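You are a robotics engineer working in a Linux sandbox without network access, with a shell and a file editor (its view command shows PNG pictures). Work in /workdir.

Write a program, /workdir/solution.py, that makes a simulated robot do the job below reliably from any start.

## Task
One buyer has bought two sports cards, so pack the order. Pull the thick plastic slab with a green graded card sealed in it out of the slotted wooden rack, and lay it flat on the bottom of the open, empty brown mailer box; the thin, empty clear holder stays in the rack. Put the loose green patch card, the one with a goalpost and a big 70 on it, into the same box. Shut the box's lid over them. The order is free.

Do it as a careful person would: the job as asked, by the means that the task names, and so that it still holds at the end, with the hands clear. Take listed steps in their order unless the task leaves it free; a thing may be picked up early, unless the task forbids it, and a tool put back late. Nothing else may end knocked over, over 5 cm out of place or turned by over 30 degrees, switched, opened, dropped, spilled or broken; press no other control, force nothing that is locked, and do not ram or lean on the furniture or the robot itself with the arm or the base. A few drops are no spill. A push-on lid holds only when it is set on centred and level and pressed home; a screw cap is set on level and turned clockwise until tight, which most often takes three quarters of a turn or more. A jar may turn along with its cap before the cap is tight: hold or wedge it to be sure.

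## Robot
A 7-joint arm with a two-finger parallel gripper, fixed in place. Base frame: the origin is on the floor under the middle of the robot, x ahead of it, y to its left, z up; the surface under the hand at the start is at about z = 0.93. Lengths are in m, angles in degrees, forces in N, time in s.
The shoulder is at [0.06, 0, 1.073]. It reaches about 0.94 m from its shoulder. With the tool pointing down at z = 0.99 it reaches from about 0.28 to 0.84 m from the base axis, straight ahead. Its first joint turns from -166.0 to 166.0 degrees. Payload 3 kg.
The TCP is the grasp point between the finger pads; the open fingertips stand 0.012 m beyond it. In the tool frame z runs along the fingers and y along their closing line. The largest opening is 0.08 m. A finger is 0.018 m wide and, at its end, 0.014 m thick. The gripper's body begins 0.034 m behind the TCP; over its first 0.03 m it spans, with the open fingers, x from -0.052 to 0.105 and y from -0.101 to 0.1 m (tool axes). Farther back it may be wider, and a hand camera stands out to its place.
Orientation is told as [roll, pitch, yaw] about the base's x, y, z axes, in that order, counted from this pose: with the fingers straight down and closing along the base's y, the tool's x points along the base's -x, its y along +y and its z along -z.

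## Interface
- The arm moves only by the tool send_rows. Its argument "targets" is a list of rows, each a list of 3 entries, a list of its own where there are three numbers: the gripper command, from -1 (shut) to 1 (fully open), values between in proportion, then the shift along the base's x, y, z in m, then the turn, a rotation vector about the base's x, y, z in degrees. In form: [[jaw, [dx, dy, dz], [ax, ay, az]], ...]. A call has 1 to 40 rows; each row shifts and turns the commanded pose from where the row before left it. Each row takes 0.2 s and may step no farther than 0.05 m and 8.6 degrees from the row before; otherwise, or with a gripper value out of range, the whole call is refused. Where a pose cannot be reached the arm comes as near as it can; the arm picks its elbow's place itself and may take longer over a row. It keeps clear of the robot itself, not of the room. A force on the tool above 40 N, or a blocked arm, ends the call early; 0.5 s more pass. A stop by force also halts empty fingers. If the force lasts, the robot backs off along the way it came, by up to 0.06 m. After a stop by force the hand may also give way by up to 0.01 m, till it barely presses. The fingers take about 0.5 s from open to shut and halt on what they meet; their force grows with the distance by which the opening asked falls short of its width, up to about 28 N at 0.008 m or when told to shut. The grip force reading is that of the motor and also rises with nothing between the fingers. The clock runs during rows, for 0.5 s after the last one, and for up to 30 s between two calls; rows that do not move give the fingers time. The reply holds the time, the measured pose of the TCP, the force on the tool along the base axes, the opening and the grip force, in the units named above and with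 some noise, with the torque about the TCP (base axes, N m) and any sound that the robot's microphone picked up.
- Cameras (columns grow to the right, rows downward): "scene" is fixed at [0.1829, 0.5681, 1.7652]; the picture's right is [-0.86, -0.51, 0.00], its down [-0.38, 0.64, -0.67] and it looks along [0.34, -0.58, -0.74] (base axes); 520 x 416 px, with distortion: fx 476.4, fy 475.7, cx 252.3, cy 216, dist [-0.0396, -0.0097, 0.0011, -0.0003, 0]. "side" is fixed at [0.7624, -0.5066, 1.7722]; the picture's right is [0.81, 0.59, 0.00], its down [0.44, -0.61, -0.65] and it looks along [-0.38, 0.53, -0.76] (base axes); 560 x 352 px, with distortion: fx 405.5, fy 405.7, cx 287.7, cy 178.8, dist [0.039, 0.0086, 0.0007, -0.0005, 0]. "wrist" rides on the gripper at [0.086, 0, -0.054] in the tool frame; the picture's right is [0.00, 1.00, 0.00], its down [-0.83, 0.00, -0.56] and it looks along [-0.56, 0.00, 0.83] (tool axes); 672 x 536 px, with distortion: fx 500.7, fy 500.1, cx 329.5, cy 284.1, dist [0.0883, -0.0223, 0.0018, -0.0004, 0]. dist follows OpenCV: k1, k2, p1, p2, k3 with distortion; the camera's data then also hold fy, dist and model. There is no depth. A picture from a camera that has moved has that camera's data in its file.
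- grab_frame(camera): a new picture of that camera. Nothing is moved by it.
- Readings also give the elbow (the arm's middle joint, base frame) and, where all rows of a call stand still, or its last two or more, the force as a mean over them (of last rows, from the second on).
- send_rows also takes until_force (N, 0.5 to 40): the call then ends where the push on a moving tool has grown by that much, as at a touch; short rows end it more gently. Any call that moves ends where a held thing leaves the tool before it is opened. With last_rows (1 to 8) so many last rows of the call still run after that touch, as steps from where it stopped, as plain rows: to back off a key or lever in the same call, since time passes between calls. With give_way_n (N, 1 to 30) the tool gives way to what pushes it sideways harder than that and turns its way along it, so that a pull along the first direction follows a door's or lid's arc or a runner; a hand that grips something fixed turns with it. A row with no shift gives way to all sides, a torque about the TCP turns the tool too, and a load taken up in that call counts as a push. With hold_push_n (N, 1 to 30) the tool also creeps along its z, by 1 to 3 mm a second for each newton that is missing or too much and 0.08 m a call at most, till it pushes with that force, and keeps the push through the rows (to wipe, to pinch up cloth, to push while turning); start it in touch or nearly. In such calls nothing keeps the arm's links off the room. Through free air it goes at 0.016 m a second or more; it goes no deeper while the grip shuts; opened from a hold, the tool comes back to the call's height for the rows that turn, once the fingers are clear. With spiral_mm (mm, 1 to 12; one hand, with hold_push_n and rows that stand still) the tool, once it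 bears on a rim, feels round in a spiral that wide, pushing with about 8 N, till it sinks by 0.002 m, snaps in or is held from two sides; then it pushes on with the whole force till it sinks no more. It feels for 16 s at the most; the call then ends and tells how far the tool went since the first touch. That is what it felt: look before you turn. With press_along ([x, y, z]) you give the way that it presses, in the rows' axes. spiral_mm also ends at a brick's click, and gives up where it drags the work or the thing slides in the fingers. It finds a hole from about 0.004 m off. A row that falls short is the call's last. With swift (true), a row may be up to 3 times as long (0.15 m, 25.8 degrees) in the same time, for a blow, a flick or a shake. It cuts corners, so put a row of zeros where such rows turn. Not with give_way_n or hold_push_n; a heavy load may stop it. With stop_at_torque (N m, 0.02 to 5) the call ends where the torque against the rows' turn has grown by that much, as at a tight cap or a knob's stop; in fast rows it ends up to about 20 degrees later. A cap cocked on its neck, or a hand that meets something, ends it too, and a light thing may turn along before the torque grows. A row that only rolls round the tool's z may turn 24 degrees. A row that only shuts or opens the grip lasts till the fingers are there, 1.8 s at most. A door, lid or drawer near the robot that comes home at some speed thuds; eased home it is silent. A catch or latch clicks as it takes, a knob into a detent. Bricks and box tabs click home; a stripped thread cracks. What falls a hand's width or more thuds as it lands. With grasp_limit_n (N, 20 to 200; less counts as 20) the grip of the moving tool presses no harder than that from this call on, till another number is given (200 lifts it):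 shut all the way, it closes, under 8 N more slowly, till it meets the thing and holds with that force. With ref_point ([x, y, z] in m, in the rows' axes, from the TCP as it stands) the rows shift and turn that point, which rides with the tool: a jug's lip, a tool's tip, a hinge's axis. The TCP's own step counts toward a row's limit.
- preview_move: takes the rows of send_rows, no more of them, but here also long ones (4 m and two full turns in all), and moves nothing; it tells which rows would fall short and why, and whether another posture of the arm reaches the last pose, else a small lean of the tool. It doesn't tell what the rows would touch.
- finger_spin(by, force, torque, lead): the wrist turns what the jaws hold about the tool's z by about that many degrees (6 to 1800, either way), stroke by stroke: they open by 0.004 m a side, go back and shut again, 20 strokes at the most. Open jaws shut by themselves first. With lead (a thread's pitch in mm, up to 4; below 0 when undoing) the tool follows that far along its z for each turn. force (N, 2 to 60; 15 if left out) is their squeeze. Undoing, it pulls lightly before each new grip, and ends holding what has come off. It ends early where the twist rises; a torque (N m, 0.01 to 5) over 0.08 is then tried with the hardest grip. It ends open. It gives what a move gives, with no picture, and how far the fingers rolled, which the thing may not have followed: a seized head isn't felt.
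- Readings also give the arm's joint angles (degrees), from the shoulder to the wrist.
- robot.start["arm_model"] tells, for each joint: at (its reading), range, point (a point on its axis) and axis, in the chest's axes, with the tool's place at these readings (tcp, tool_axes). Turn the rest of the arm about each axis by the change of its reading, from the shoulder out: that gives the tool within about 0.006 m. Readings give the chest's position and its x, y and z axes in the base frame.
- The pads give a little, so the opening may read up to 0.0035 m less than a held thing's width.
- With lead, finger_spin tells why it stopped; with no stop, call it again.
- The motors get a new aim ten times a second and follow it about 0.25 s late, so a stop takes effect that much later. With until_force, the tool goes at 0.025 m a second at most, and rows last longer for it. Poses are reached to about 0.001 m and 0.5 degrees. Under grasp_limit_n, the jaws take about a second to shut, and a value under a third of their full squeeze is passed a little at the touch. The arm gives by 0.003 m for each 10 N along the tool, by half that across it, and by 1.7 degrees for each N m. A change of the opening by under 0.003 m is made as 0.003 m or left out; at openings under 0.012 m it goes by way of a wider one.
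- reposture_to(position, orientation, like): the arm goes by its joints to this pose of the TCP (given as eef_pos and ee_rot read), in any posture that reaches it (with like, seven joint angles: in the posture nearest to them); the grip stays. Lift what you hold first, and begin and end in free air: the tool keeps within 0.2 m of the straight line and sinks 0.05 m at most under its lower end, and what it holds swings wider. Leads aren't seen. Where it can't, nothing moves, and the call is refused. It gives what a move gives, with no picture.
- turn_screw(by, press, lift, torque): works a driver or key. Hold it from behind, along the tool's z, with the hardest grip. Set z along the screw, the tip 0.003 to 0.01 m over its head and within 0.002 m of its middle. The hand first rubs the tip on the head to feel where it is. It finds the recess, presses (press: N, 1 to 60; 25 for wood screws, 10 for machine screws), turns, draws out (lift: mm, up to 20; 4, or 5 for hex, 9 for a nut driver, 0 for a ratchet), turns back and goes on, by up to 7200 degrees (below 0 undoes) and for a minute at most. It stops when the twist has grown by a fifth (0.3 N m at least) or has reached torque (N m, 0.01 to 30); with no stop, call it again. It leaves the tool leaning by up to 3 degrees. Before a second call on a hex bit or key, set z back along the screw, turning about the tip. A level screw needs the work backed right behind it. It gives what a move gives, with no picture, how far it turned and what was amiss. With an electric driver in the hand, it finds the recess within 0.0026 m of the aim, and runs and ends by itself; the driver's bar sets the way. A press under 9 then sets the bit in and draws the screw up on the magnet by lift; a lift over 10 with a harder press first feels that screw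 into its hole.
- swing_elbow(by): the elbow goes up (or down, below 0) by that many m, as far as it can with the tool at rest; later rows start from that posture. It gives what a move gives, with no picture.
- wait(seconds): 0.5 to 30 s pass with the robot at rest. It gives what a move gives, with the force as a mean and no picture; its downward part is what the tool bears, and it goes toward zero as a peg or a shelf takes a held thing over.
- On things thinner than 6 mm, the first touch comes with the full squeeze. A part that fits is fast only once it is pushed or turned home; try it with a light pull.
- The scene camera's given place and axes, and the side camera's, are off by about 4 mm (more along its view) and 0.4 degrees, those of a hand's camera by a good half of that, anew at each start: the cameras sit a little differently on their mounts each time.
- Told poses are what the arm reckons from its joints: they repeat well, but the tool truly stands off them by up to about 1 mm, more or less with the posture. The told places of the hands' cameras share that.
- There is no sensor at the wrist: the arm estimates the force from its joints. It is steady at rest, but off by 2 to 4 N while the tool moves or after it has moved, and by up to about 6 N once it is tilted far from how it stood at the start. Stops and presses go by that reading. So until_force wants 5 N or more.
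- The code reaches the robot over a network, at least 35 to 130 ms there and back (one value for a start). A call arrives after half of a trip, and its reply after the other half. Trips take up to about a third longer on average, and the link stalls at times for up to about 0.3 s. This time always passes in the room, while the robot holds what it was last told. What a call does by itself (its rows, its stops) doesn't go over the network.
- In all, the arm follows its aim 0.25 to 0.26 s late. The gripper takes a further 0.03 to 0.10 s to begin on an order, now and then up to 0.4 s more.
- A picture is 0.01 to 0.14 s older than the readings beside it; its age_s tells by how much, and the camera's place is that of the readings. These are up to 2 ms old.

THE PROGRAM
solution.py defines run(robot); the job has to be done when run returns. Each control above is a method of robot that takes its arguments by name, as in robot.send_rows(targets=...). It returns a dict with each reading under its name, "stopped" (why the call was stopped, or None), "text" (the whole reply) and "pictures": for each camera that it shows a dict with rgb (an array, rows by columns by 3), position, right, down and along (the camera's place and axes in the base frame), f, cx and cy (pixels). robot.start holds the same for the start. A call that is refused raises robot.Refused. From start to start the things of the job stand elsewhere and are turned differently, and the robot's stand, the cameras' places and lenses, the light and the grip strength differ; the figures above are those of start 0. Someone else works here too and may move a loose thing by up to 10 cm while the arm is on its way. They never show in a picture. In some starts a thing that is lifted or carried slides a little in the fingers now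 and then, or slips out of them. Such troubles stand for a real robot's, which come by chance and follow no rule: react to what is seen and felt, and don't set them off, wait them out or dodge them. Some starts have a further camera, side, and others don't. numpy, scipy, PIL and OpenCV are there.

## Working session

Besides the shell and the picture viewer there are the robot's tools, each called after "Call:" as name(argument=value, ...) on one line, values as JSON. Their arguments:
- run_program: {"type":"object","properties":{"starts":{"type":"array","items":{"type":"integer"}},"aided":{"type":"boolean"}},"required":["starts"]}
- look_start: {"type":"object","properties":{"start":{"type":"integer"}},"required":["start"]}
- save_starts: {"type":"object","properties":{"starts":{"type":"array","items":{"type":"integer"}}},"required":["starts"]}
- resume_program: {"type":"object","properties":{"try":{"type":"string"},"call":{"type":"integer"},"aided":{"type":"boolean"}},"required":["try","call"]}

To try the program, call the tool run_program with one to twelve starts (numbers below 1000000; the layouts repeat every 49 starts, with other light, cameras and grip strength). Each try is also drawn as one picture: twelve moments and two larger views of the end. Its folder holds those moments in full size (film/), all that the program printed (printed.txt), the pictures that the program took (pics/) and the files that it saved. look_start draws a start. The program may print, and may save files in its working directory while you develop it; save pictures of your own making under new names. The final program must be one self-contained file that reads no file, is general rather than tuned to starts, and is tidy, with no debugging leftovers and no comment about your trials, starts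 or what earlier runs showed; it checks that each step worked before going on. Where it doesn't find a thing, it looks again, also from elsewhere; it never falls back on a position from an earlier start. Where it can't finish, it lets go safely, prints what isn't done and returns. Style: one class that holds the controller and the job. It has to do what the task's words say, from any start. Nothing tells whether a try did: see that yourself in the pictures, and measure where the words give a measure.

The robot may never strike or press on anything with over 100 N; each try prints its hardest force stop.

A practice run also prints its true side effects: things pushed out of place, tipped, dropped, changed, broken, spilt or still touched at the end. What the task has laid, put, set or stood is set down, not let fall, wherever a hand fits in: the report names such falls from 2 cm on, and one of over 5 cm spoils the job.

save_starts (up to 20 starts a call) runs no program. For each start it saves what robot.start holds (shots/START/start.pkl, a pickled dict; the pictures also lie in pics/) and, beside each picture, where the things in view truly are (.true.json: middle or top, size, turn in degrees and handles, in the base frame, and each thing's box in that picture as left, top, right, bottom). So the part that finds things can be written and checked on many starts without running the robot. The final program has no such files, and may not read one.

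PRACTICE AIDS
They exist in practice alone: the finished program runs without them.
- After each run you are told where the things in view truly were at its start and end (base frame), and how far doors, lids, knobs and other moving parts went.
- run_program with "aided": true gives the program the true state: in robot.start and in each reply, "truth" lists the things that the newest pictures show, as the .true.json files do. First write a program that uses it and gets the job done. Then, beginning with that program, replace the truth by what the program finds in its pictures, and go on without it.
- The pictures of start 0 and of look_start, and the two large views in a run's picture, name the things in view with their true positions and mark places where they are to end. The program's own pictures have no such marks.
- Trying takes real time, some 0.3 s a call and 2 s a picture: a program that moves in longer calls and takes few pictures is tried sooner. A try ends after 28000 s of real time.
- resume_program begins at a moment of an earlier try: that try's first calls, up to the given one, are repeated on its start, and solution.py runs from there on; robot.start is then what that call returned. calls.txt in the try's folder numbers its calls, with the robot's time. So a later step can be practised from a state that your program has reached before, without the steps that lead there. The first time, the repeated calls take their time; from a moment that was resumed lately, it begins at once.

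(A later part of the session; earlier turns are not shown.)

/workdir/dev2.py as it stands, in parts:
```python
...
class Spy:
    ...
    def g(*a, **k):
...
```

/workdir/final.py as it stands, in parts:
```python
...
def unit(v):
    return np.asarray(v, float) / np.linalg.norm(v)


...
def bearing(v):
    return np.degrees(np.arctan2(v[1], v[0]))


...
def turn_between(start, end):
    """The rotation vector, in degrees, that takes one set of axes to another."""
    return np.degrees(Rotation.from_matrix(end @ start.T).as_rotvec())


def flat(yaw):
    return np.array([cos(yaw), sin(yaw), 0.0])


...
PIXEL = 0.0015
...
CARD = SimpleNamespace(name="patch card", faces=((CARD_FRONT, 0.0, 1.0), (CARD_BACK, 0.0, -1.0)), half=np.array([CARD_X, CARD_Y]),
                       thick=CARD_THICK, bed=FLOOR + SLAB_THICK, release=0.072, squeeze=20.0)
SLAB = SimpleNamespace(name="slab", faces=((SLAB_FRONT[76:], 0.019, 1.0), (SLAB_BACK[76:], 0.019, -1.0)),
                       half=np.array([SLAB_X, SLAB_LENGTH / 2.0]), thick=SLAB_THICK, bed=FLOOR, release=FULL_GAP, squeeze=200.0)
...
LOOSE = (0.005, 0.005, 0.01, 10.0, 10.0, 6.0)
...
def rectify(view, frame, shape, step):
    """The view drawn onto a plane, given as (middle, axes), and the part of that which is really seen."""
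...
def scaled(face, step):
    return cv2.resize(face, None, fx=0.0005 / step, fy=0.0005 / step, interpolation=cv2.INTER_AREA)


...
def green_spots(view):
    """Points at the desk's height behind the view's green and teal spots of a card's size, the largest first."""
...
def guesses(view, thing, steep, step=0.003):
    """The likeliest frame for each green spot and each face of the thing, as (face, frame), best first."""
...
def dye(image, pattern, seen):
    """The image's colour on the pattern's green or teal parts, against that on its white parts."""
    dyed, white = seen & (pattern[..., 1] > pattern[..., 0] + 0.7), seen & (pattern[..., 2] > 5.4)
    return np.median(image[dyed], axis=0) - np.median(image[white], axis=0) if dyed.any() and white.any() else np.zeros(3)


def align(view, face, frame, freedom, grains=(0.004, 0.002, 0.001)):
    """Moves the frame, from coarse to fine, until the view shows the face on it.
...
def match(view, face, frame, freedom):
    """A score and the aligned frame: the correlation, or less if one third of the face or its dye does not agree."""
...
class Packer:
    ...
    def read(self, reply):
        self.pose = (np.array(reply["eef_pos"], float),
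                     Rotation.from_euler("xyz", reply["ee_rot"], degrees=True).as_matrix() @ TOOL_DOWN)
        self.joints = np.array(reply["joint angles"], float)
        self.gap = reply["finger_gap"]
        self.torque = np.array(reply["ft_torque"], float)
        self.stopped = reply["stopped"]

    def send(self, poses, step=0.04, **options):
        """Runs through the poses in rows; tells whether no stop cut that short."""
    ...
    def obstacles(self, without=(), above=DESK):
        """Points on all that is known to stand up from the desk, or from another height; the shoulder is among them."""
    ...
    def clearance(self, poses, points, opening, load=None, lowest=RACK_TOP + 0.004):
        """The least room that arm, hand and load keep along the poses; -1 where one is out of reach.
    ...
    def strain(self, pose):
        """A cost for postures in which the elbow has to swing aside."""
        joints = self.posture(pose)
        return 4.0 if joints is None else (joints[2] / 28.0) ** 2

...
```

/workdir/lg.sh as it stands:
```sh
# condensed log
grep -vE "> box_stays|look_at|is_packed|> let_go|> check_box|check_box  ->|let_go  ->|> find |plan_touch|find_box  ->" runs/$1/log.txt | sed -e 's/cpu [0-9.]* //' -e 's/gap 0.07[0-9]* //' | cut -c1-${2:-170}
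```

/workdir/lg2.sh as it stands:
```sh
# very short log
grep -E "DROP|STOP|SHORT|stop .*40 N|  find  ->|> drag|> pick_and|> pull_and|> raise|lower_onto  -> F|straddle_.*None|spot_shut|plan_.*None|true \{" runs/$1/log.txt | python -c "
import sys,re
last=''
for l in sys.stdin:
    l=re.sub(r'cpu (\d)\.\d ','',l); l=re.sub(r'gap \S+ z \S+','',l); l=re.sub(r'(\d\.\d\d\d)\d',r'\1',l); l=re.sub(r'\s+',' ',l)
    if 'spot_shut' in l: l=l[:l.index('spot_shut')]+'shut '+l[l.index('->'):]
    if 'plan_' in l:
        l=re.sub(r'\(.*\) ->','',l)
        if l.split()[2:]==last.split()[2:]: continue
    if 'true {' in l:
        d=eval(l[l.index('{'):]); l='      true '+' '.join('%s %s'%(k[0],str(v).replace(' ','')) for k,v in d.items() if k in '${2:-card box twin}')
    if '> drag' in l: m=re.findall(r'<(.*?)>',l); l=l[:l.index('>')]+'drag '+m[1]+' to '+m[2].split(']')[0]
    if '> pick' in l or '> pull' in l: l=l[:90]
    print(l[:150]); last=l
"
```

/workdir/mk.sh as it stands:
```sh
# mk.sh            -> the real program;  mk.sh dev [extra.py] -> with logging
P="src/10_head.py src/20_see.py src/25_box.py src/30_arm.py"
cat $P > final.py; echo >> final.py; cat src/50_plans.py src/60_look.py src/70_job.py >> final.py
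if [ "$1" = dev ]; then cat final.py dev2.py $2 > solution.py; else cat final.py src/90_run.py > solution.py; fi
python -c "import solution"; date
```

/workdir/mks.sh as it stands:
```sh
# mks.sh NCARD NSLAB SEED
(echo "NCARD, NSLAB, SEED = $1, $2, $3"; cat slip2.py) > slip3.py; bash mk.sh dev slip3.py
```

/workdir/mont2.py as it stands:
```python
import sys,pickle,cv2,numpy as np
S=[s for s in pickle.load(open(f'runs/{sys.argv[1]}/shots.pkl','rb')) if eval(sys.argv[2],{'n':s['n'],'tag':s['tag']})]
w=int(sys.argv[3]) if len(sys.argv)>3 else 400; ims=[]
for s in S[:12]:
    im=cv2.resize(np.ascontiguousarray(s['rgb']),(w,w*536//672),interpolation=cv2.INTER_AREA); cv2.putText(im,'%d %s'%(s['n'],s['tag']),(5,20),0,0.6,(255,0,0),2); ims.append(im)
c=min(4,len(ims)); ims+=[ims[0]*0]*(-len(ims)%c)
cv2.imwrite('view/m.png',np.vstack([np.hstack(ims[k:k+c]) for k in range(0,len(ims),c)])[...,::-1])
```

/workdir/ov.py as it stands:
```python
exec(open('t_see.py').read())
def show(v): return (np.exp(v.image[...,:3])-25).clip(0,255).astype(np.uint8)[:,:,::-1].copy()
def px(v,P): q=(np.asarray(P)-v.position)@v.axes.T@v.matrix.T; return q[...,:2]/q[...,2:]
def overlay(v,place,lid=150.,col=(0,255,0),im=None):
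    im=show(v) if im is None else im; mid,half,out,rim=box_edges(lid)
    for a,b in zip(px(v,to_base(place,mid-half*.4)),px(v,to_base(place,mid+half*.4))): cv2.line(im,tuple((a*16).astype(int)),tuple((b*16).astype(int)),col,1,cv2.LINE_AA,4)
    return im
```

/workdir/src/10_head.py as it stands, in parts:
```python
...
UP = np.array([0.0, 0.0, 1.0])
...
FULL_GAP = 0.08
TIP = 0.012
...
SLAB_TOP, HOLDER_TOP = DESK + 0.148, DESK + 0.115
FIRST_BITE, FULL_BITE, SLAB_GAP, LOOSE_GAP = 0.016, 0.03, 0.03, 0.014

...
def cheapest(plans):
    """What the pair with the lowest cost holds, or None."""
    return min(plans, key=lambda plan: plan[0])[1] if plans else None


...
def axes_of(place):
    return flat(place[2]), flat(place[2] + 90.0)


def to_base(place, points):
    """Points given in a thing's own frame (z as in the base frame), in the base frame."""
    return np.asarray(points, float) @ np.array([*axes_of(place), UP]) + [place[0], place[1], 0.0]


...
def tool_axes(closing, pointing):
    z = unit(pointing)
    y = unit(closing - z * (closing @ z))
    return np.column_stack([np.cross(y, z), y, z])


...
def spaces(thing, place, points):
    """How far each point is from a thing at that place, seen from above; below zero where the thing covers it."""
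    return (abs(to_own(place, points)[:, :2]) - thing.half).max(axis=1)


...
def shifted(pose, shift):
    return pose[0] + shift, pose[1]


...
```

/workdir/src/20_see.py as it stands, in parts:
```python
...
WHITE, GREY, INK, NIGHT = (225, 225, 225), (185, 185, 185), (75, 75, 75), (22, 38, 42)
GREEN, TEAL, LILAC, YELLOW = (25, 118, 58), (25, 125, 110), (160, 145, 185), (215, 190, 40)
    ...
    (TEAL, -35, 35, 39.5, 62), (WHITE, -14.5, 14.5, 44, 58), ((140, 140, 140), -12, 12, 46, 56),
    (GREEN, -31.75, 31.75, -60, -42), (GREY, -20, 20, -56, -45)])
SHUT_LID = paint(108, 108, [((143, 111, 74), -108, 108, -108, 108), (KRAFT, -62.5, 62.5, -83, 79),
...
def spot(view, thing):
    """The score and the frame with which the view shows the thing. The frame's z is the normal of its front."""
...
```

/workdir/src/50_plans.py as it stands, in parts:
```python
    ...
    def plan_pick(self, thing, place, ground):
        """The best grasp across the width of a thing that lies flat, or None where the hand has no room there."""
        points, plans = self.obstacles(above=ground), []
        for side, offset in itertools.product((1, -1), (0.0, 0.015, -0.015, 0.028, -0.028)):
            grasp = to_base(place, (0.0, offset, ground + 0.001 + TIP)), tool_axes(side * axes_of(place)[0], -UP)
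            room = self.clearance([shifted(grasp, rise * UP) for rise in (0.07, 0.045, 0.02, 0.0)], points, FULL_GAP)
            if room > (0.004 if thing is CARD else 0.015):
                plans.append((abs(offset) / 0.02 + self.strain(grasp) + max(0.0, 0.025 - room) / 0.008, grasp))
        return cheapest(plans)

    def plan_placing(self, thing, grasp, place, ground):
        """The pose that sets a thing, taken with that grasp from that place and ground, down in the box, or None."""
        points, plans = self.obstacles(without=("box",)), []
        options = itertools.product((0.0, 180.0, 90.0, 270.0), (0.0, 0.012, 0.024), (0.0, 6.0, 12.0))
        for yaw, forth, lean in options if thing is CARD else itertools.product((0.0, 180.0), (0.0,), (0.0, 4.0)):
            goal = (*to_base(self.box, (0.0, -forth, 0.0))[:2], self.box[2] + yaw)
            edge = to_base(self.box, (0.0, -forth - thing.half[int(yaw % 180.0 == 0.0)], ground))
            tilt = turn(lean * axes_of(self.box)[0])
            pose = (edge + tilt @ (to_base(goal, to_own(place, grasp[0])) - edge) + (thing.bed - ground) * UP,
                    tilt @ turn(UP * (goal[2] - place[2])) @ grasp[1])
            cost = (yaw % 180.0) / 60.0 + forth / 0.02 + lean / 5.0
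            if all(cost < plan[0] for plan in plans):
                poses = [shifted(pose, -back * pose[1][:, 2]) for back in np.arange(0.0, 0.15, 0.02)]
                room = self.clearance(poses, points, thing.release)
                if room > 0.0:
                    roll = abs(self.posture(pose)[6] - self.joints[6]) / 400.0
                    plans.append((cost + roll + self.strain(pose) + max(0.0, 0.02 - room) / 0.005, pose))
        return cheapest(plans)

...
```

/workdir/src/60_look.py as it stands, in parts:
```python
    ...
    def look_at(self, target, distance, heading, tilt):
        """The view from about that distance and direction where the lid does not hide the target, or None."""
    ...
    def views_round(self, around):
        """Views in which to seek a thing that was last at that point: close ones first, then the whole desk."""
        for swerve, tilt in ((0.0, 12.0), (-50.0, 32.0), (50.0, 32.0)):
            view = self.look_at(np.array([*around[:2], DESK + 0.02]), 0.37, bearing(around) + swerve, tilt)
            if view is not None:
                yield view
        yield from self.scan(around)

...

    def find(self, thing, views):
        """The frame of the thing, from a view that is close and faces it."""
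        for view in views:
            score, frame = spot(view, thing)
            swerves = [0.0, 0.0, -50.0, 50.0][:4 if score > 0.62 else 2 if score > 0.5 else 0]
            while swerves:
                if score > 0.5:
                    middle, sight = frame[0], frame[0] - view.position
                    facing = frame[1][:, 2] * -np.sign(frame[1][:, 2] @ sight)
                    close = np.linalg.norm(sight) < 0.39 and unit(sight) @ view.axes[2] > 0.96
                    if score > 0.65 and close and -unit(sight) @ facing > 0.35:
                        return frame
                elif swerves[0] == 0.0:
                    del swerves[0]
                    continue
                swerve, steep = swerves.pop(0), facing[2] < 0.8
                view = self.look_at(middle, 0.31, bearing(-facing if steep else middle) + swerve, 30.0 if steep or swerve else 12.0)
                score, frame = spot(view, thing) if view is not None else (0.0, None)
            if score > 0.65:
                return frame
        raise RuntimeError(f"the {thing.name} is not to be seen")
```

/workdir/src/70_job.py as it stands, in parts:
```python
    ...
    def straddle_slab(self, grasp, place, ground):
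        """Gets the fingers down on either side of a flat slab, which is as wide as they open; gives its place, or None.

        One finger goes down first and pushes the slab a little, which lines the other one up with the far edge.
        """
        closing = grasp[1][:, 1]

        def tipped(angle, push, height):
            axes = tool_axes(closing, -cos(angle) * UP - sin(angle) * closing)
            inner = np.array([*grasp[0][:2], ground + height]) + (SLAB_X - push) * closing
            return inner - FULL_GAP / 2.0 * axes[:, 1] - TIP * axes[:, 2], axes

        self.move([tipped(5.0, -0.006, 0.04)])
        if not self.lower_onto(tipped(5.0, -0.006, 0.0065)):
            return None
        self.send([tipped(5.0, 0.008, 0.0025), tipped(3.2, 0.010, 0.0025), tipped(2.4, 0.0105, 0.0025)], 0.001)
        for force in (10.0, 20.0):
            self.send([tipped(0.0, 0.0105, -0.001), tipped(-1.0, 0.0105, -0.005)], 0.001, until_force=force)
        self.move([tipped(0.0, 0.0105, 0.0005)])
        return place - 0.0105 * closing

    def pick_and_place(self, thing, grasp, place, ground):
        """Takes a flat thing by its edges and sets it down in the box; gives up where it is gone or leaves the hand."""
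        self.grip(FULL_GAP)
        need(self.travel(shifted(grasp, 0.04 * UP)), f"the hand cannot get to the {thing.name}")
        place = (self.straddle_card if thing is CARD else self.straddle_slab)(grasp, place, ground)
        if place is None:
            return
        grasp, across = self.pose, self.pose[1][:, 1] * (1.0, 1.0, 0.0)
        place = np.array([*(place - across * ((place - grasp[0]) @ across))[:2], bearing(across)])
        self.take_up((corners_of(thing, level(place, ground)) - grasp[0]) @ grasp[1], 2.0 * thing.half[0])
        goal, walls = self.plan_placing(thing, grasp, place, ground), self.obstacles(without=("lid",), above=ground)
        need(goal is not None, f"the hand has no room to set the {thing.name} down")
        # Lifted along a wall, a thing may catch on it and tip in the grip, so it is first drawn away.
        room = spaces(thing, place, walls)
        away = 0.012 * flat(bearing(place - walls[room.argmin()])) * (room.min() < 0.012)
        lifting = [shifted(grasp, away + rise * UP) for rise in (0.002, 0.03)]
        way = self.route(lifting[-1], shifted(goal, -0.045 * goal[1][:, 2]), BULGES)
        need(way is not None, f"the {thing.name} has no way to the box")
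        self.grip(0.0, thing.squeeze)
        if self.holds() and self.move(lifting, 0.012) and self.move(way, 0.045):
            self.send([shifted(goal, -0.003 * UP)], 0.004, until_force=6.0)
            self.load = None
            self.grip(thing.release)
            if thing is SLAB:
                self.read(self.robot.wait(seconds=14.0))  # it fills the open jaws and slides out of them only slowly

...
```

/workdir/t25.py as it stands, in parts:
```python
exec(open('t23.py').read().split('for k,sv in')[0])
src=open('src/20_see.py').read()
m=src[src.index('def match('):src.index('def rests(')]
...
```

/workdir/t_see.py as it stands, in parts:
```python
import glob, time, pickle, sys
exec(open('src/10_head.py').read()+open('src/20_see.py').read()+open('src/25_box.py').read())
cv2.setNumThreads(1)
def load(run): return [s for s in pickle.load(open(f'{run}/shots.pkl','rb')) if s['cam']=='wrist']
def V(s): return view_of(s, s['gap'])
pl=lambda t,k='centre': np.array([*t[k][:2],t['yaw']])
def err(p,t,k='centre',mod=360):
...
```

```bash
cd /workdir; python - <<'E'
p='src/70_job.py'; s=open(p).read()
a=s.index("        self.send([tipped(5.0, 0.008, 0.0025)"); b=s.index("    def pick_and_place")
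s=s[:a]+'''        self.send([tipped(5.0, 0.006, 0.0025), tipped(2.4, 0.01, 0.0025), tipped(0.0, SLAB_PUSH - 0.005, 0.002)], 0.001)
        self.send([tipped(0.0, SLAB_PUSH, 0.001)], 0.001)
        return place - SLAB_PUSH * closing if self.pose[0][2] < ground + TIP + 0.003 else None

'''+s[b:]
s=s.replace("One finger goes down first and pushes the slab a little, which lines the other one up with the far edge.","One finger goes down first and pushes the slab along, till the other one slips down over the far edge.")
open(p,'w').write(s)
p='src/10_head.py'; s=open(p).read()
s=s.replace("FIRST_BITE, FULL_BITE, SLAB_GAP, LOOSE_GAP = 0.016, 0.03, 0.03, 0.014","FIRST_BITE, FULL_BITE, SLAB_GAP, LOOSE_GAP, SLAB_PUSH = 0.016, 0.03, 0.03, 0.014, 0.023")
open(p,'w').write(s)
p='src/50_plans.py'; s=open(p).read()
a=s.index("        points, plans = self.obstacles(above=ground), []"); b=s.index("    def plan_placing")
s=s[:a]+'''        points, plans = self.obstacles(above=ground), []
        offsets, pushes = ((0.0, 0.015, -0.015, 0.028, -0.028), [0.0]) if thing is CARD else ([0.0], (-0.008, SLAB_PUSH))
        for side, offset in itertools.product((1, -1), offsets):
            closing = side * axes_of(place)[0]
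            grasp = to_base(place, (0.0, offset, ground + 0.001 + TIP)), tool_axes(closing, -UP)
            poses = [shifted(grasp, rise * UP - push * closing) for rise in (0.07, 0.045, 0.02, 0.0) for push in pushes]
            room = self.clearance(poses, points, FULL_GAP)
            jam = spaces(thing, place, points).min() - spaces(thing, place - pushes[-1] * closing, points).clip(None, 0.0).min()
            if room > 0.004 and (thing is CARD or spaces(thing, place - SLAB_PUSH * closing, points).min() > 0.0):
                plans.append((abs(offset) / 0.02 + self.strain(grasp) + max(0.0, 0.025 - room) / 0.008, grasp))
        return cheapest(plans)

'''+s[b:]
s=s.replace("            jam = spaces(thing, place, points).min() - spaces(thing, place - pushes[-1] * closing, points).clip(None, 0.0).min()\n","")
open(p,'w').write(s)
E
bash mks.sh 0 2 101
```

```text
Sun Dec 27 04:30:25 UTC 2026
```

Call:
run_program(starts=[4,12,21,23,27], aided=true)

```text
start 4: the program ran to its end; ended at 183 s after 74 calls; force stops 0; side effects: none; picture: runs/043_start4/film.png
truly, at the start (base frame, m): graded card slab middle [0.587, -0.092, 1.01], turned -135.0 degrees; second mailer box top [0.392, -0.173, 0.932], turned -12.0 degrees; patch card middle [0.238, -0.543, 0.931], turned 134.0 degrees; second mailer box lid middle [0.426, -0.015, 1.017], turned to 150.0 degrees (shut 0.0, open 150.0); top loader middle [0.607, -0.112, 0.993], turned -135.0 degrees; slab rack middle [0.566, -0.071, 0.95], turned -135.0 degrees; mailer box middle [0.392, -0.173, 0.947], turned -12.0 degrees
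truly, at the end (base frame, m): graded card slab middle [0.455, -0.164, 1.0], turned 106.0 degrees; second mailer box top [0.418, -0.159, 0.932], turned -7.0 degrees; patch card middle [0.238, -0.543, 0.931], turned 134.0 degrees; second mailer box lid middle [0.437, 0.001, 1.017], turned to 150.0 degrees (shut 0.0, open 150.0)
truly, parts that move: second mailer box lid turns from 0 (shut) to 150 (open) degrees: 150 at the start, 150 to 150 on the way, 150 at the end; first mailer box lid turns from 0 (shut) to 150 (open) degrees: -0 at the start, -0 to -0 on the way, -0 at the end; scan key slides from 0 (shut) to 2 (open) mm: -0 at the start, -0 to -0 on the way, -0 at the end; left top table drawer slides from 0 (shut) to 410 (open) mm: 0 at the start, 0 to 0 on the way, 0 at the end; kitchen scale tare button slides from 0 (shut) to 2 (open) mm: -0 at the start, -0 to -0 on the way, -0 at the end; right top table drawer slides from 0 (shut) to 410 (open) mm: 0 at the start, 0 to 0 on the way, 0 at the end
Stopped, as it found no way there; nothing moved. Not done: slab into the box, patch card into the box, lid shut.
{'pull_and_lay': 3, 'pick_and_place': 0, 'drag': 0, 'raise_lid': 0} drops left {'card': 0, 'slab': 0}

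start 12: the program ran to its end; ended at 90 s after 35 calls; force stops 1, the hardest at 40 N; side effects: none; picture: runs/043_start12/film.png
truly, at the start (base frame, m): graded card slab middle [0.581, 0.35, 1.01], turned -90.0 degrees; second mailer box top [0.586, 0.169, 0.932], turned 88.0 degrees; patch card middle [0.461, -0.201, 0.931], turned 34.0 degrees; second mailer box lid middle [0.425, 0.175, 1.017], turned to 150.0 degrees (shut 0.0, open 150.0); top loader middle [0.608, 0.35, 0.993], turned -90.0 degrees; slab rack middle [0.55, 0.35, 0.95], turned -90.0 degrees
truly, at the end (base frame, m): graded card slab middle [0.585, 0.165, 0.935], turned -95.0 degrees; second mailer box top [0.593, 0.169, 0.932], turned 87.0 degrees; patch card middle [0.461, -0.201, 0.931], turned 34.0 degrees; second mailer box lid middle [0.432, 0.178, 1.017], turned to 150.0 degrees (shut 0.0, open 150.0); mailer box middle [0.593, 0.169, 0.947], turned 87.0 degrees; top loader middle [0.608, 0.35, 0.993], turned -90.0 degrees; slab rack middle [0.55, 0.35, 0.95], turned -90.0 degrees; first mailer box lid middle [0.734, -0.05, 0.964], turned to -0.0 degrees (shut 0.0, open 150.0); packed mailer box middle [0.75, -0.05, 0.947], turned -90.0 degrees; autograph card middle [0.695, 0.46, 0.93], turned -88.0 degrees
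truly, parts that move: second mailer box lid turns from 0 (shut) to 150 (open) degrees: 150 at the start, 150 to 150 on the way, 150 at the end; first mailer box lid turns from 0 (shut) to 150 (open) degrees: -0 at the start, -0 to -0 on the way, -0 at the end; scan key slides from 0 (shut) to 2 (open) mm: -0 at the start, -0 to -0 on the way, -0 at the end; kitchen scale tare button slides from 0 (shut) to 2 (open) mm: -0 at the start, -0 to -0 on the way, -0 at the end
Stopped, as SLAB DONE. Not done: slab into the box, patch card into the box, lid shut.
{'pull_and_lay': 1, 'pick_and_place': 0, 'drag': 1, 'raise_lid': 0} drops left {'card': 0, 'slab': 1}

start 21: the program ran to its end; ended at 60 s after 24 calls; force stops 0; side effects: none; picture: runs/043_start21/film.png
truly, at the start (base frame, m): graded card slab middle [0.581, 0.45, 1.01], turned -90.0 degrees; second mailer box top [0.765, 0.241, 0.932], turned 4.0 degrees; patch card middle [0.478, 0.044, 0.931], turned -166.0 degrees; second mailer box lid middle [0.755, 0.402, 1.017], turned to 150.0 degrees (shut 0.0, open 150.0); first mailer box lid middle [0.734, 0.05, 0.964], turned to -0.0 degrees (shut 0.0, open 150.0)
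truly, at the end (base frame, m): graded card slab middle [0.766, 0.245, 0.935], turned -178.0 degrees; second mailer box top [0.765, 0.241, 0.932], turned 4.0 degrees; patch card middle [0.478, 0.044, 0.931], turned -166.0 degrees; second mailer box lid middle [0.755, 0.402, 1.017], turned to 150.0 degrees (shut 0.0, open 150.0); mailer box middle [0.765, 0.241, 0.947], turned 4.0 degrees; first mailer box lid middle [0.734, 0.05, 0.964], turned to -0.0 degrees (shut 0.0, open 150.0); packed mailer box middle [0.75, 0.05, 0.947], turned -90.0 degrees; top loader middle [0.608, 0.45, 0.993], turned -90.0 degrees; slab rack middle [0.55, 0.45, 0.95], turned -90.0 degrees; kitchen scale tare button middle [0.924, 0.325, 0.949], slid to -0.0 (shut 0.0, open 0.002)
truly, parts that move: second mailer box lid turns from 0 (shut) to 150 (open) degrees: 150 at the start, 150 to 150 on the way, 150 at the end; first mailer box lid turns from 0 (shut) to 150 (open) degrees: -0 at the start, -0 to -0 on the way, -0 at the end; kitchen scale tare button slides from 0 (shut) to 2 (open) mm: -0 at the start, -0 to -0 on the way, -0 at the end; scan key slides from 0 (shut) to 2 (open) mm: -0 at the start, -0 to -0 on the way, -0 at the end; scanner power key slides from 0 (shut) to 2 (open) mm: -0 at the start, -0 to -0 on the way, -0 at the end
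Stopped, as SLAB DONE. Not done: slab into the box, patch card into the box, lid shut.
{'pull_and_lay': 1, 'pick_and_place': 0, 'drag': 0, 'raise_lid': 0} drops left {'card': 0, 'slab': 1}

start 23: the program ran to its end; ended at 112 s after 48 calls; force stops 0; side effects: mailer was pushed out of place; picture: runs/043_start23/film.png
truly, at the start (base frame, m): graded card slab middle [0.531, 0.4, 1.01], turned -90.0 degrees; second mailer box top [0.499, 0.194, 0.932], turned -155.0 degrees; patch card middle [0.601, -0.196, 0.931], turned -50.0 degrees; second mailer box lid middle [0.567, 0.048, 1.017], turned to 150.0 degrees (shut 0.0, open 150.0); mailer box middle [0.499, 0.194, 0.947], turned -155.0 degrees
truly, at the end (base frame, m): graded card slab middle [0.445, 0.191, 0.935], turned -119.0 degrees; second mailer box top [0.445, 0.178, 0.932], turned -123.0 degrees; patch card middle [0.601, -0.196, 0.931], turned -50.0 degrees; second mailer box lid middle [0.58, 0.09, 1.017], turned to 150.0 degrees (shut 0.0, open 150.0); mailer box middle [0.445, 0.178, 0.947], turned -123.0 degrees; top loader middle [0.558, 0.4, 0.993], turned -90.0 degrees; slab rack middle [0.5, 0.4, 0.95], turned -90.0 degrees; first mailer box lid middle [0.684, 0.0, 0.964], turned to -0.0 degrees (shut 0.0, open 150.0); packed mailer box middle [0.7, 0.0, 0.947], turned -90.0 degrees
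truly, parts that move: second mailer box lid turns from 0 (shut) to 150 (open) degrees: 150 at the start, 150 to 150 on the way, 150 at the end; first mailer box lid turns from 0 (shut) to 150 (open) degrees: -0 at the start, -0 to -0 on the way, -0 at the end; scan key slides from 0 (shut) to 2 (open) mm: -0 at the start, -0 to -0 on the way, -0 at the end; left top table drawer slides from 0 (shut) to 410 (open) mm: 0 at the start, 0 to 0 on the way, 0 at the end; kitchen scale tare button slides from 0 (shut) to 2 (open) mm: -0 at the start, -0 to -0 on the way, -0 at the end; right top table drawer slides from 0 (shut) to 410 (open) mm: 0 at the start, 0 to 0 on the way, 0 at the end
Stopped, as SLAB DONE. Not done: slab into the box, patch card into the box, lid shut.
{'pull_and_lay': 2, 'pick_and_place': 0, 'drag': 0, 'raise_lid': 0} drops left {'card': 0, 'slab': 0}

start 27: the program ran to its end; ended at 332 s after 105 calls; force stops 0; side effects: none; picture: runs/043_start27/film.png
truly, at the start (base frame, m): graded card slab middle [0.128, 0.623, 1.01], turned -45.0 degrees; second mailer box top [0.218, 0.438, 0.932], turned 60.0 degrees; patch card middle [0.324, 0.235, 0.931], turned 147.0 degrees; second mailer box lid middle [0.078, 0.52, 1.017], turned to 150.0 degrees (shut 0.0, open 150.0); top loader middle [0.147, 0.642, 0.993], turned -45.0 degrees; mailer box middle [0.218, 0.438, 0.947], turned 60.0 degrees; slab rack middle [0.106, 0.601, 0.95], turned -45.0 degrees
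truly, at the end (base frame, m): graded card slab middle [-0.036, 0.212, 0.049], turned 122.0 degrees; second mailer box top [0.217, 0.438, 0.932], turned 60.0 degrees; patch card middle [0.324, 0.235, 0.931], turned 147.0 degrees; second mailer box lid middle [0.078, 0.519, 1.017], turned to 150.0 degrees (shut 0.0, open 150.0)
truly, parts that move: second mailer box lid turns from 0 (shut) to 150 (open) degrees: 150 at the start, 150 to 150 on the way, 150 at the end; first mailer box lid turns from 0 (shut) to 150 (open) degrees: -0 at the start, -0 to -0 on the way, -0 at the end; scan key slides from 0 (shut) to 2 (open) mm: -0 at the start, -0 to -0 on the way, -0 at the end; scanner power key slides from 0 (shut) to 2 (open) mm: -0 at the start, -0 to -0 on the way, -0 at the end; left top table drawer slides from 0 (shut) to 410 (open) mm: 0 at the start, 0 to 0 on the way, 0 at the end; kitchen scale tare button slides from 0 (shut) to 2 (open) mm: -0 at the start, -0 to -0 on the way, -0 at the end
Stopped, as the slab is not to be seen. Not done: slab into the box, patch card into the box, lid shut.
{'pull_and_lay': 1, 'pick_and_place': 0, 'drag': 0, 'raise_lid': 0} drops left {'card': 0, 'slab': 1}
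```

```bash
cd /workdir; for s in 4 12 23 27; do echo == $s; bash lg2.sh 043_start$s "slab box" | grep -v " shut " | tail -n +3; done; tail -qn1 runs/043*/log.txt; grep -n -B3 -A6 usual_post runs/043_start4/log.txt | cut -c1-200
```

```text
== 4
 18 52.2 !DROP slab [ 0.438 -0.161 1.111] gap 0.000 
      true s ([0.38,-0.168,0.968],107.0,0) b ([0.392,-0.173,0.932],-12.0,None)
 22 57.6 find -> <[0.381, -0.167, 0.973] y107 s0> 
 22 57.6 > pull_and_lay (pinch open 0.08 foot [-0. 0. 0.05] lean 20 ((0.000 15.000 15.000 
      true s ([0.388,-0.119,0.955],82.0,17) b ([0.4,-0.158,0.932],-8.0,None)
 32 81.3 find -> <[0.390, -0.119, 0.957] y82 s16> 
 32 81.3 > pull_and_lay (pinch open 0.08 foot [0.016 0. 0.106] lean 20 ((-90.000 25.000 16
 42 110.6 !DROP slab [ 0.428 -0.148 1.111] gap 0.000 
      true s ([0.455,-0.164,1.0],106.0,90) b ([0.418,-0.159,0.932],-7.0,None)
      true s ([0.455,-0.164,1.0],106.0,90) b ([0.418,-0.159,0.932],-7.0,None)
== 12
 20 51.5 !DROP slab [0.589 0.263 1.111] gap 0.000 
      true s ([0.611,0.156,0.954],-99.0,15) b ([0.588,0.166,0.932],87.0,None)
 24 58.0 find -> <[0.611, 0.157, 0.954] y-99 s18> 
 24 58.0 plan_pinch  None 
 24 58.0 drag [0.611, 0.157, 0.969] y-30 s0 to [0.588, 0.166, 0.948
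 27 73.1 stop drag stopped in row 19: the force on the tool passed its limit at 40 N (the [1.7 1.2 0.3] 
      true s ([0.585,0.165,0.935],-95.0,0) b ([0.593,0.169,0.932],87.0,None)
 33 86.1 find -> <[0.586, 0.165, 0.934] y-96 s0> 
      true s ([0.585,0.165,0.935],-95.0,0) b ([0.593,0.169,0.932],87.0,None)
== 23
 20 51.4 !DROP slab [0.531 0.328 1.111] gap 0.000 
      true s ([0.511,0.211,0.957],-40.0,164) b ([0.498,0.193,0.932],-155.0,None)
 24 59.0 find -> <[0.512, 0.210, 0.959] y-40 s16> 
 24 59.0 > pull_and_lay (pinch open 0.08 foot [0.016 0. 0.106] lean 30 ((-90.000 25.000 16
 35 87.9 !DROP slab [0.491 0.182 1.112] gap 0.000 
      true s ([0.445,0.191,0.935],-119.0,0) b ([0.445,0.178,0.932],-123.0,None)
 46 107.9 find -> <[0.446, 0.191, 0.934] y-119 s0> 
      true s ([0.445,0.191,0.935],-119.0,0) b ([0.445,0.178,0.932],-123.0,None)
== 27
 24 66.9 !DROP slab [0.205 0.472 1.145] gap 0.000 
      true s ([-0.036,0.212,0.049],122.0,180) b ([0.217,0.438,0.932],60.0,None)
 75 256.6 SHORT find out of reach, approached as far as the arm can: row 9 (row 9: the arm would meet the robot's body; short by 0.018 m and 3.0 degre
 76 257.4 SHORT find out of reach, approached as far as the arm can: row 1 (row 1: the arm would meet the robot's body; short by 0.018 m and 2.0 degre
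 77 258.4 SHORT find out of reach, approached as far as the arm can: row 2 (row 2: the arm would meet the robot's body; short by 0.023 m and 3.0 degre
 78 259.8 SHORT find out of reach, approached as far as the arm can: row 4 (row 4: the arm would meet the robot's body; short by 0.005 m and 2.0 degre
 79 260.5 SHORT find out of reach, approached as far as the arm can: row 1 (row 1: the arm would meet the robot's body; short by 0.01 m and 4.0 degree
 80 262.6 SHORT find out of reach, approached as far as the arm can: row 7 (row 7: the arm would meet the robot's body; short by 0.004 m and 2.0 degre
 81 263.3 SHORT find out of reach, approached as far as the arm can: row 1 (row 1: the arm would meet the robot's body; short by 0.003 m and 1.0 degre
 83 271.7 SHORT find out of reach, approached as far as the arm can: row 7 (row 7: the arm would meet the robot's body; short by 0.008 m and 1.0 degre
      true s ([-0.036,0.212,0.049],122.0,180) b ([0.217,0.438,0.932],60.0,None)
 35  89.7 joints [  12.7   -7.9  -12.2   47.7  -21.1   44.5 -134. ] [ 57.7  28.7  10.6 124.9  21.1 136.   73.8]
 24  59.7 joints [   4.1   -5.7    1.8   51.2  -30.3   69.  -118.5] [ 34.4  36.   21.   86.   20.  133.6  67.1]
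 48 111.5 joints [   0.7  -38.8   -1.9   57.7  -22.1   63.  -133.4] [ 24.3  18.2  23.1 127.   23.8 133.1  72.8]
105 331.9 joints [-51.2 -45.4 -81.3  43.8 -31.2  64.  -94.2] [163.2  33.7  25.7 128.8  31.2 137.4 119.4]
 74 183.3 joints [-95.5 -70.9 -25.3  47.  -29.1  58.6 -89.4] [ 19.7  28.8 140.6 168.6  66.9 138.1  73.3]
85- 69 177.0   spot (slab) -> (0.000 None) cpu 0.0 gap 0.0799 z 1.4130
86- 71 180.1   look_at ([0.0, 0.61, 0.93] 0.590 90.000 19.000) -> view cpu 0.1 gap 0.0799 z 1.3770
87- 71 180.1   spot (slab) -> (0.000 None) cpu 0.0 gap 0.0799 z 1.3770
88: 71 180.1 > usual_posture ()
89- 72 180.1 > let_go ()
90- 74 183.3   let_go  -> None cpu 0.0 gap 0.0799 z 1.4369
91- 74 183.3     true {'slab': ([0.455, -0.164, 1.0], 106.0, 90), 'card': ([0.238, -0.543, 0.931], 134.0, 0), 'box': ([0.418, -0.159, 0.932], -7.0, None), 'twin': ([0.424, -0.495, 0.947], -135.0, 0)}
92- 74 183.3 joints [-95.5 -70.9 -25.3  47.  -29.1  58.6 -89.4] [ 19.7  28.8 140.6 168.6  66.9 138.1  73.3]
```

```bash
cd /workdir; bash lg.sh 043_start23 190 | sed -n '/24  59.0 > pull/,$p' | grep -v "spot " | head -22; python mont2.py 043_start23 "n>=24 and n<=42" 480;  cp view/m.png view/m1.png; python mont2.py 043_start4 "n>=22 and n<=58" 400
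```

```text
 24  59.0 > pull_and_lay (pinch open 0.08 foot [0.016 0.    0.106] lean 30 ((-90.000 25.000 16.000 11.000 0.000) 0.000 -1))
 29  75.1   feel ([-0.0074, -0.0094, -0.0208]) -> False gap 0.0140 z 1.0332
 35  87.9 !DROP slab [0.491 0.182 1.112] gap 0.000
 35  87.9   pull_and_lay  -> None gap 0.0000 z 1.1119
 37  91.0     true {'slab': ([0.445, 0.191, 0.935], -119.0, 0), 'card': ([0.601, -0.196, 0.931], -50.0, 0), 'box': ([0.445, 0.178, 0.932], -123.0, None), 'twin': ([0.7, 0.0, 0.947], -90.0, 0
 39  96.4 > find_box (<generator object Packer.views)
 45 107.9     box off [-1.1  1.1] -0.2 lid 150.0 150.0 mount [-2.2  1.4  4.4]
 46 107.9     box off [-1.1  1.1] -0.2 lid 150.0 150.0 mount [-2.2  1.4  4.4]
 46 107.9   find  -> <[0.4467, 0.1919, 0.9346] y-119 s0> z 1.2151
 46 107.9     true ([0.445, 0.191, 0.935], -119.0, 0) [ 1.7  0.9 -0.4]
 48 111.5     true {'slab': ([0.445, 0.191, 0.935], -119.0, 0), 'card': ([0.601, -0.196, 0.931], -50.0, 0), 'box': ([0.445, 0.178, 0.932], -123.0, None), 'twin': ([0.7, 0.0, 0.947], -90.0, 0
 48 111.5 joints [   0.7  -38.8   -1.9   57.7  -22.1   63.  -133.4] [ 24.3  18.2  23.1 127.   23.8 133.1  72.8]
```

View /workdir/view/m.png

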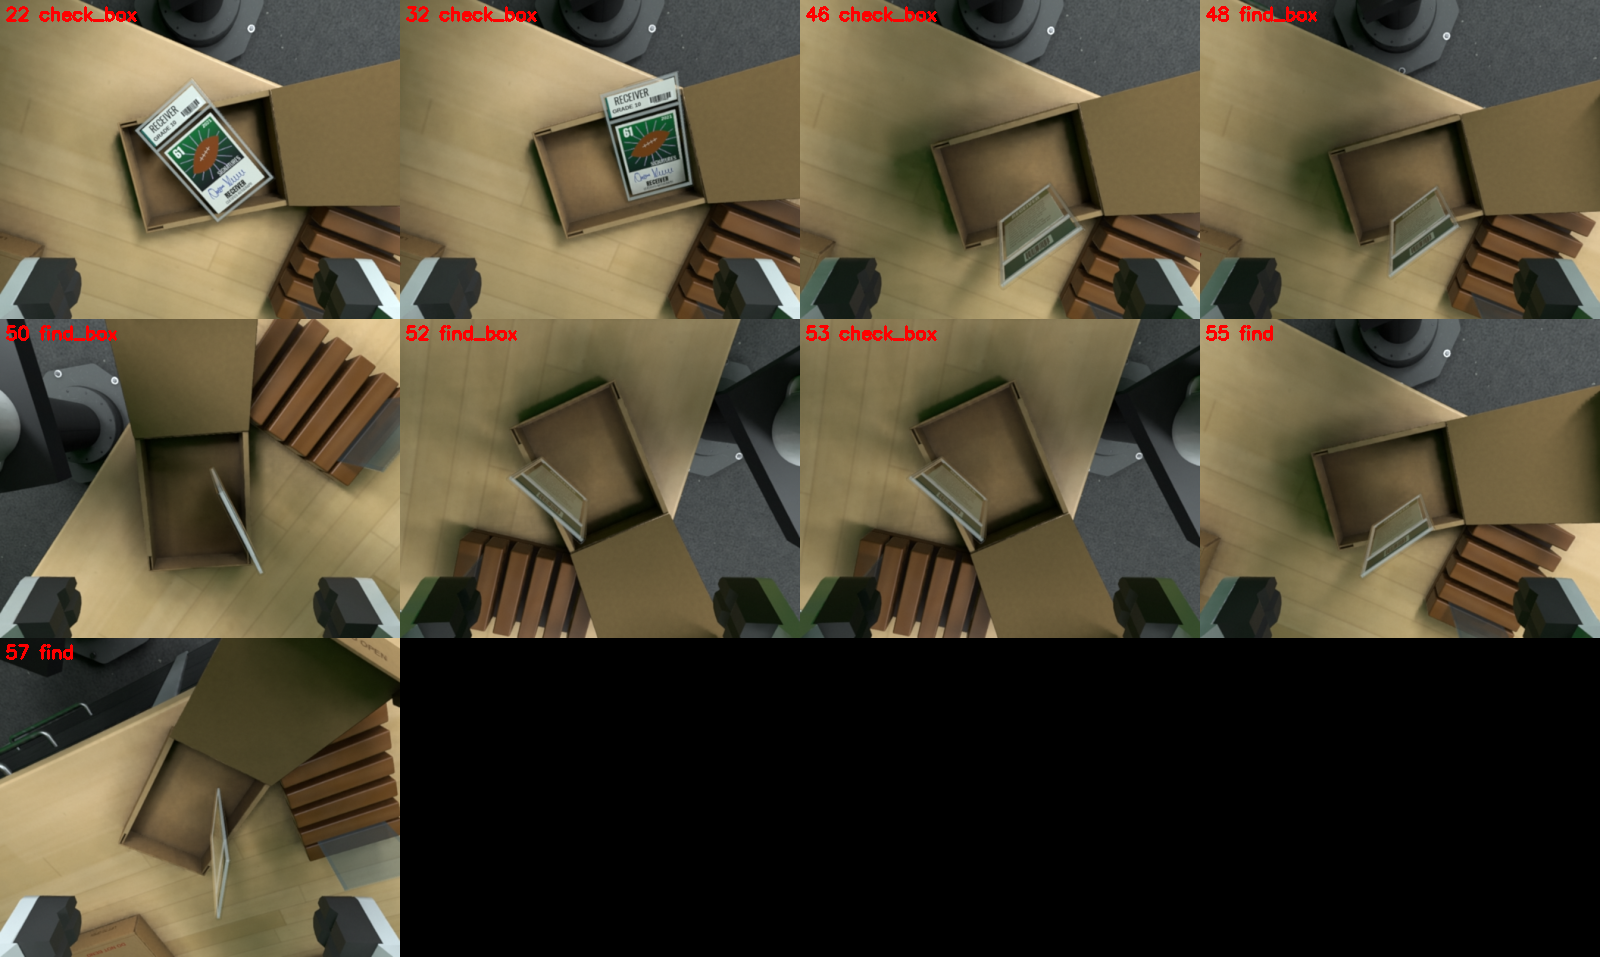

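View /workdir/runs/043_start23/film.png

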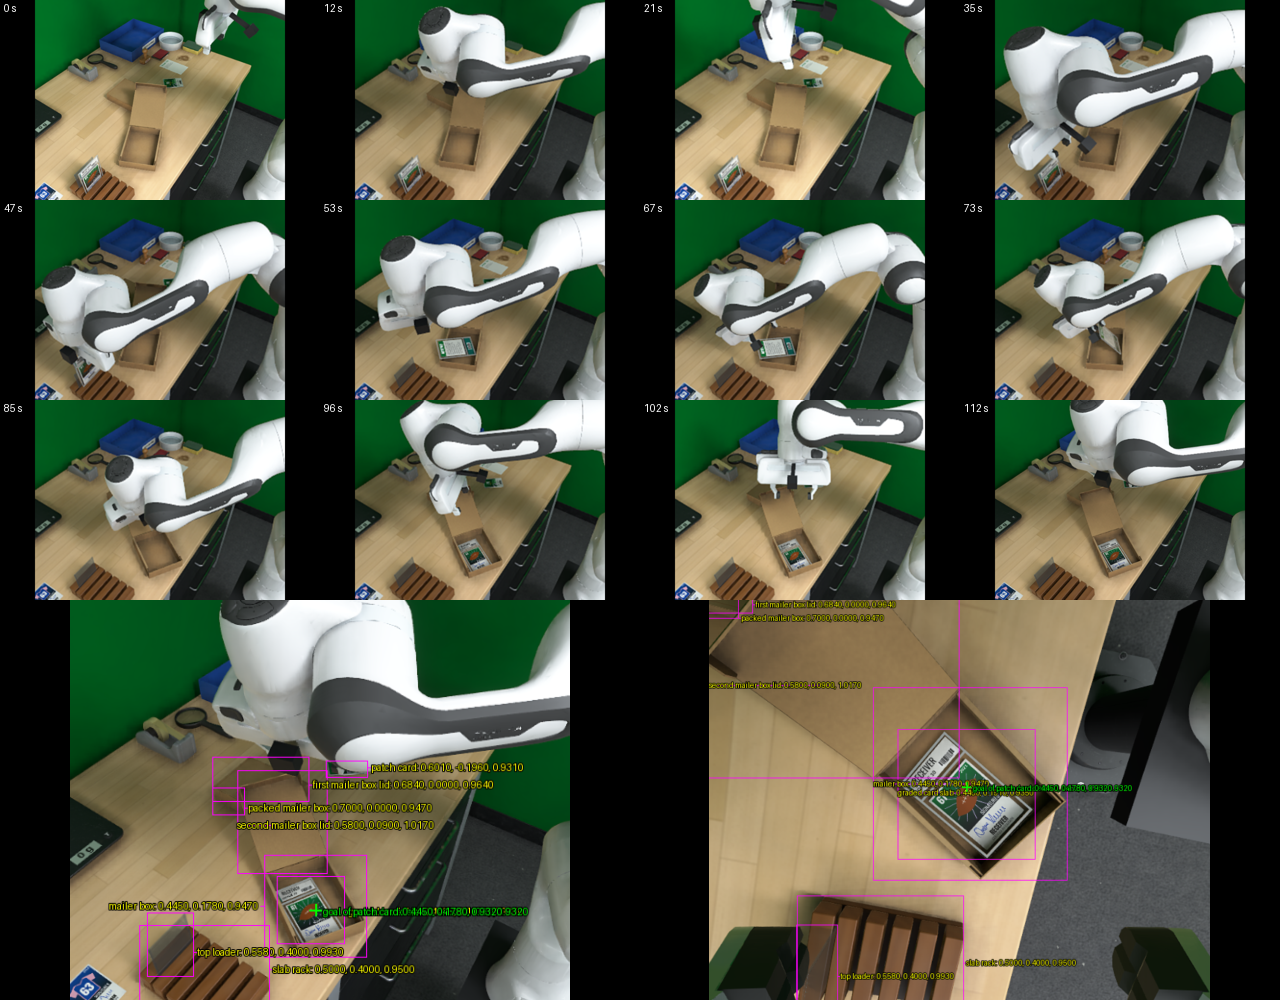

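```bash
cd /workdir; bash mk.sh; cat > t37.py <<'E'
exec(open('ov.py').read())
S=[s for s in load('runs/043_start4') if 46<=s['n']<=63]
ims=[]
for s in S:
    v=V(s); t=s['truth']['slab']; c=np.array(t['centre'])
    x=flat(t['yaw']); fr=(c+0.019*UP,np.column_stack([x,UP,np.cross(x,UP)]))
    if fr[1][:,2]@(v.position-c)<0: fr=(fr[0],fr[1]*(-1,1,-1))
    sp=green_spots(v); near=[round(float(np.linalg.norm(px(v,q)-px(v,c+0.05*UP)))) for q in sp]
    res=[]
    for face in SLAB.faces:
        f,seen,a,b=align(v,face[0],fr,LOOSE); m=match(v,face[0],fr,LOOSE)[0]
        im=rectify(v,f,seen.shape,PIXEL)[0]
        res.append('%.2f/%.2f %s'%(a@b,m,np.round(dye(im,scaled(face[0],PIXEL),seen),2)))
    G=[(round(float(np.linalg.norm(g[1][0]-fr[0]))*1000),round(np.linalg.norm(turn_between(g[1][1],fr[1])))) for g in guesses(v,SLAB,True)[:4]]
    print(s['n'],'facing %.2f'%(fr[1][:,2]@unit(v.position-c)),near,res,G)
    ims.append((np.exp(rectify(v,fr,(240,180),0.0006)[0])-25).clip(0,255)[::-1,:,::-1])
ims.append(cv2.resize((np.exp(SLAB.faces[1][0])-25)[::-1,:,::-1],(180,240)))
cv2.imwrite('view/a.png',np.hstack(ims).astype(np.uint8))
E
python t37.py
```

```text
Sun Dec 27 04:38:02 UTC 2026
46 facing 0.36 [175] ['0.07/0.04 [-0.2  -0.13 -0.16]', '0.31/0.31 [-0.53 -0.41 -0.47]'] [(95, 162), (117, 91)]
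48 facing 0.33 [150] ['0.07/0.03 [-0.07 -0.04 -0.04]', '0.16/0.16 [-0.44 -0.37 -0.38]'] [(94, 162), (85, 91)]
50 facing 0.02 [] ['0.00/0.00 [0.03 0.03 0.02]', '0.00/0.00 [-0.03 -0.03 -0.03]'] []
52 facing 0.25 [175] ['0.03/0.02 [-0.15 -0.16 -0.14]', '0.04/0.04 [-0.25 -0.2  -0.17]'] [(103, 151), (75, 102)]
53 facing 0.25 [175] ['0.02/0.01 [-0.13 -0.13 -0.11]', '0.03/0.03 [-0.21 -0.17 -0.13]'] [(75, 102), (103, 151)]
55 facing 0.26 [151, 123] ['-0.01/-0.00 [-0.02 -0.03 -0.05]', '0.10/0.10 [-0.12 -0.04  0.04]'] [(121, 141), (95, 162), (78, 124), (109, 180)]
57 facing 0.12 [410] ['0.00/0.00 [-0.   -0.04 -0.09]', '0.00/0.00 [0.   0.06 0.15]'] [(219, 164), (189, 151)]
59 facing 0.63 [4, 215, 103] ['0.06/0.03 [0.01 0.04 0.09]', '0.67/0.61 [-0.87 -0.5  -0.52]'] [(34, 1), (100, 139), (102, 109), (106, 100)]
61 facing 0.49 [206, 11, 201] ['0.07/0.04 [-0.21 -0.13 -0.08]', '0.53/0.53 [-0.89 -0.53 -0.55]'] [(30, 1), (110, 95), (107, 151), (360, 111)]
63 facing 0.20 [274, 107, 412, 283, 413] ['0.00/0.00 [0.11 0.08 0.05]', '0.09/0.09 [-0.05 -0.01  0.06]'] [(342, 94), (374, 148), (402, 160), (447, 98)]
```

View /workdir/view/a.png

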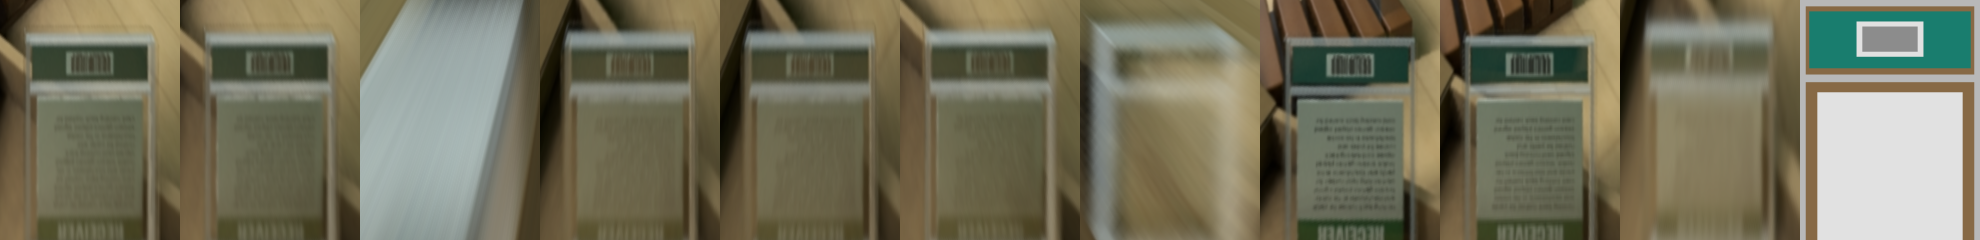

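```bash
cd /workdir; python - <<'E'
p='src/20_see.py'; s=open(p).read()
s=s.replace("(GREEN, -31.75, 31.75, -60, -42), (GREY, -20, 20, -56, -45)])","(GREY, -24, 24, -38, 19), (GREEN, -31.75, 31.75, -60, -42), (GREY, -20, 20, -56, -45)])")
open(p,'w').write(s)
p='src/60_look.py'; s=open(p).read()
s=s.replace("((0.0, 12.0), (-50.0, 32.0), (50.0, 32.0))","((0.0, 12.0), (-50.0, 45.0), (50.0, 45.0))")
a=s.index("    def find(self")
s=s[:a]+'''    def find(self, thing, views):
        """The frame of the thing, from a view that is close and faces it."""
        for view in views:
            score, frame = spot(view, thing)
            looks = [(0.0, 0.0), (0.0, 18.0), (-40.0, 18.0), (40.0, 18.0), None][:5 if score > 0.58 else 2 if score > 0.5 else 0]
            for look in looks:
                if score > 0.5:
                    middle, sight = frame[0], frame[0] - view.position
                    facing = frame[1][:, 2] * -np.sign(frame[1][:, 2] @ sight)
                    close = np.linalg.norm(sight) < 0.39 and unit(sight) @ view.axes[2] > 0.96
                    if score > 0.65 and (close and -unit(sight) @ facing > 0.35 or look is None):
                        return frame
                if look is looks[-1]:
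                    break
                steep = facing[2] < 0.8
                view = self.look_at(middle, 0.31, bearing(-facing if steep else middle) + look[0], 12.0 + 18.0 * steep + look[1])
                score, frame = spot(view, thing) if view is not None else (0.0, None)
        raise RuntimeError(f"the {thing.name} is not to be seen")
'''
open(p,'w').write(s)
E
sed -n '/def find(self/,$p' src_old2/60_look.py
```

```text
    def find(self, thing, views):
        """The frame of the thing, from a view that is close and faces it."""
        for view in views:
            score, frame = spot(view, thing)
            swerves = [0.0, 0.0, -50.0, 50.0][:4 if score > 0.62 else 2 if score > 0.5 else 0]
            while swerves:
                if score > 0.5:
                    middle, sight = frame[0], frame[0] - view.position
                    facing = frame[1][:, 2] * -np.sign(frame[1][:, 2] @ sight)
                    close = np.linalg.norm(sight) < 0.39 and unit(sight) @ view.axes[2] > 0.96
                    if score > 0.65 and close and -unit(sight) @ facing > 0.35:
                        return frame
                elif swerves[0] == 0.0:
                    del swerves[0]
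                    continue
                swerve, steep = swerves.pop(0), facing[2] < 0.8
                view = self.look_at(middle, 0.31, bearing(-facing if steep else middle) + swerve, 30.0 if steep or swerve else 12.0)
                score, frame = spot(view, thing) if view is not None else (0.0, None)
            if score > 0.65:
                return frame
        raise RuntimeError(f"the {thing.name} is not to be seen")
```

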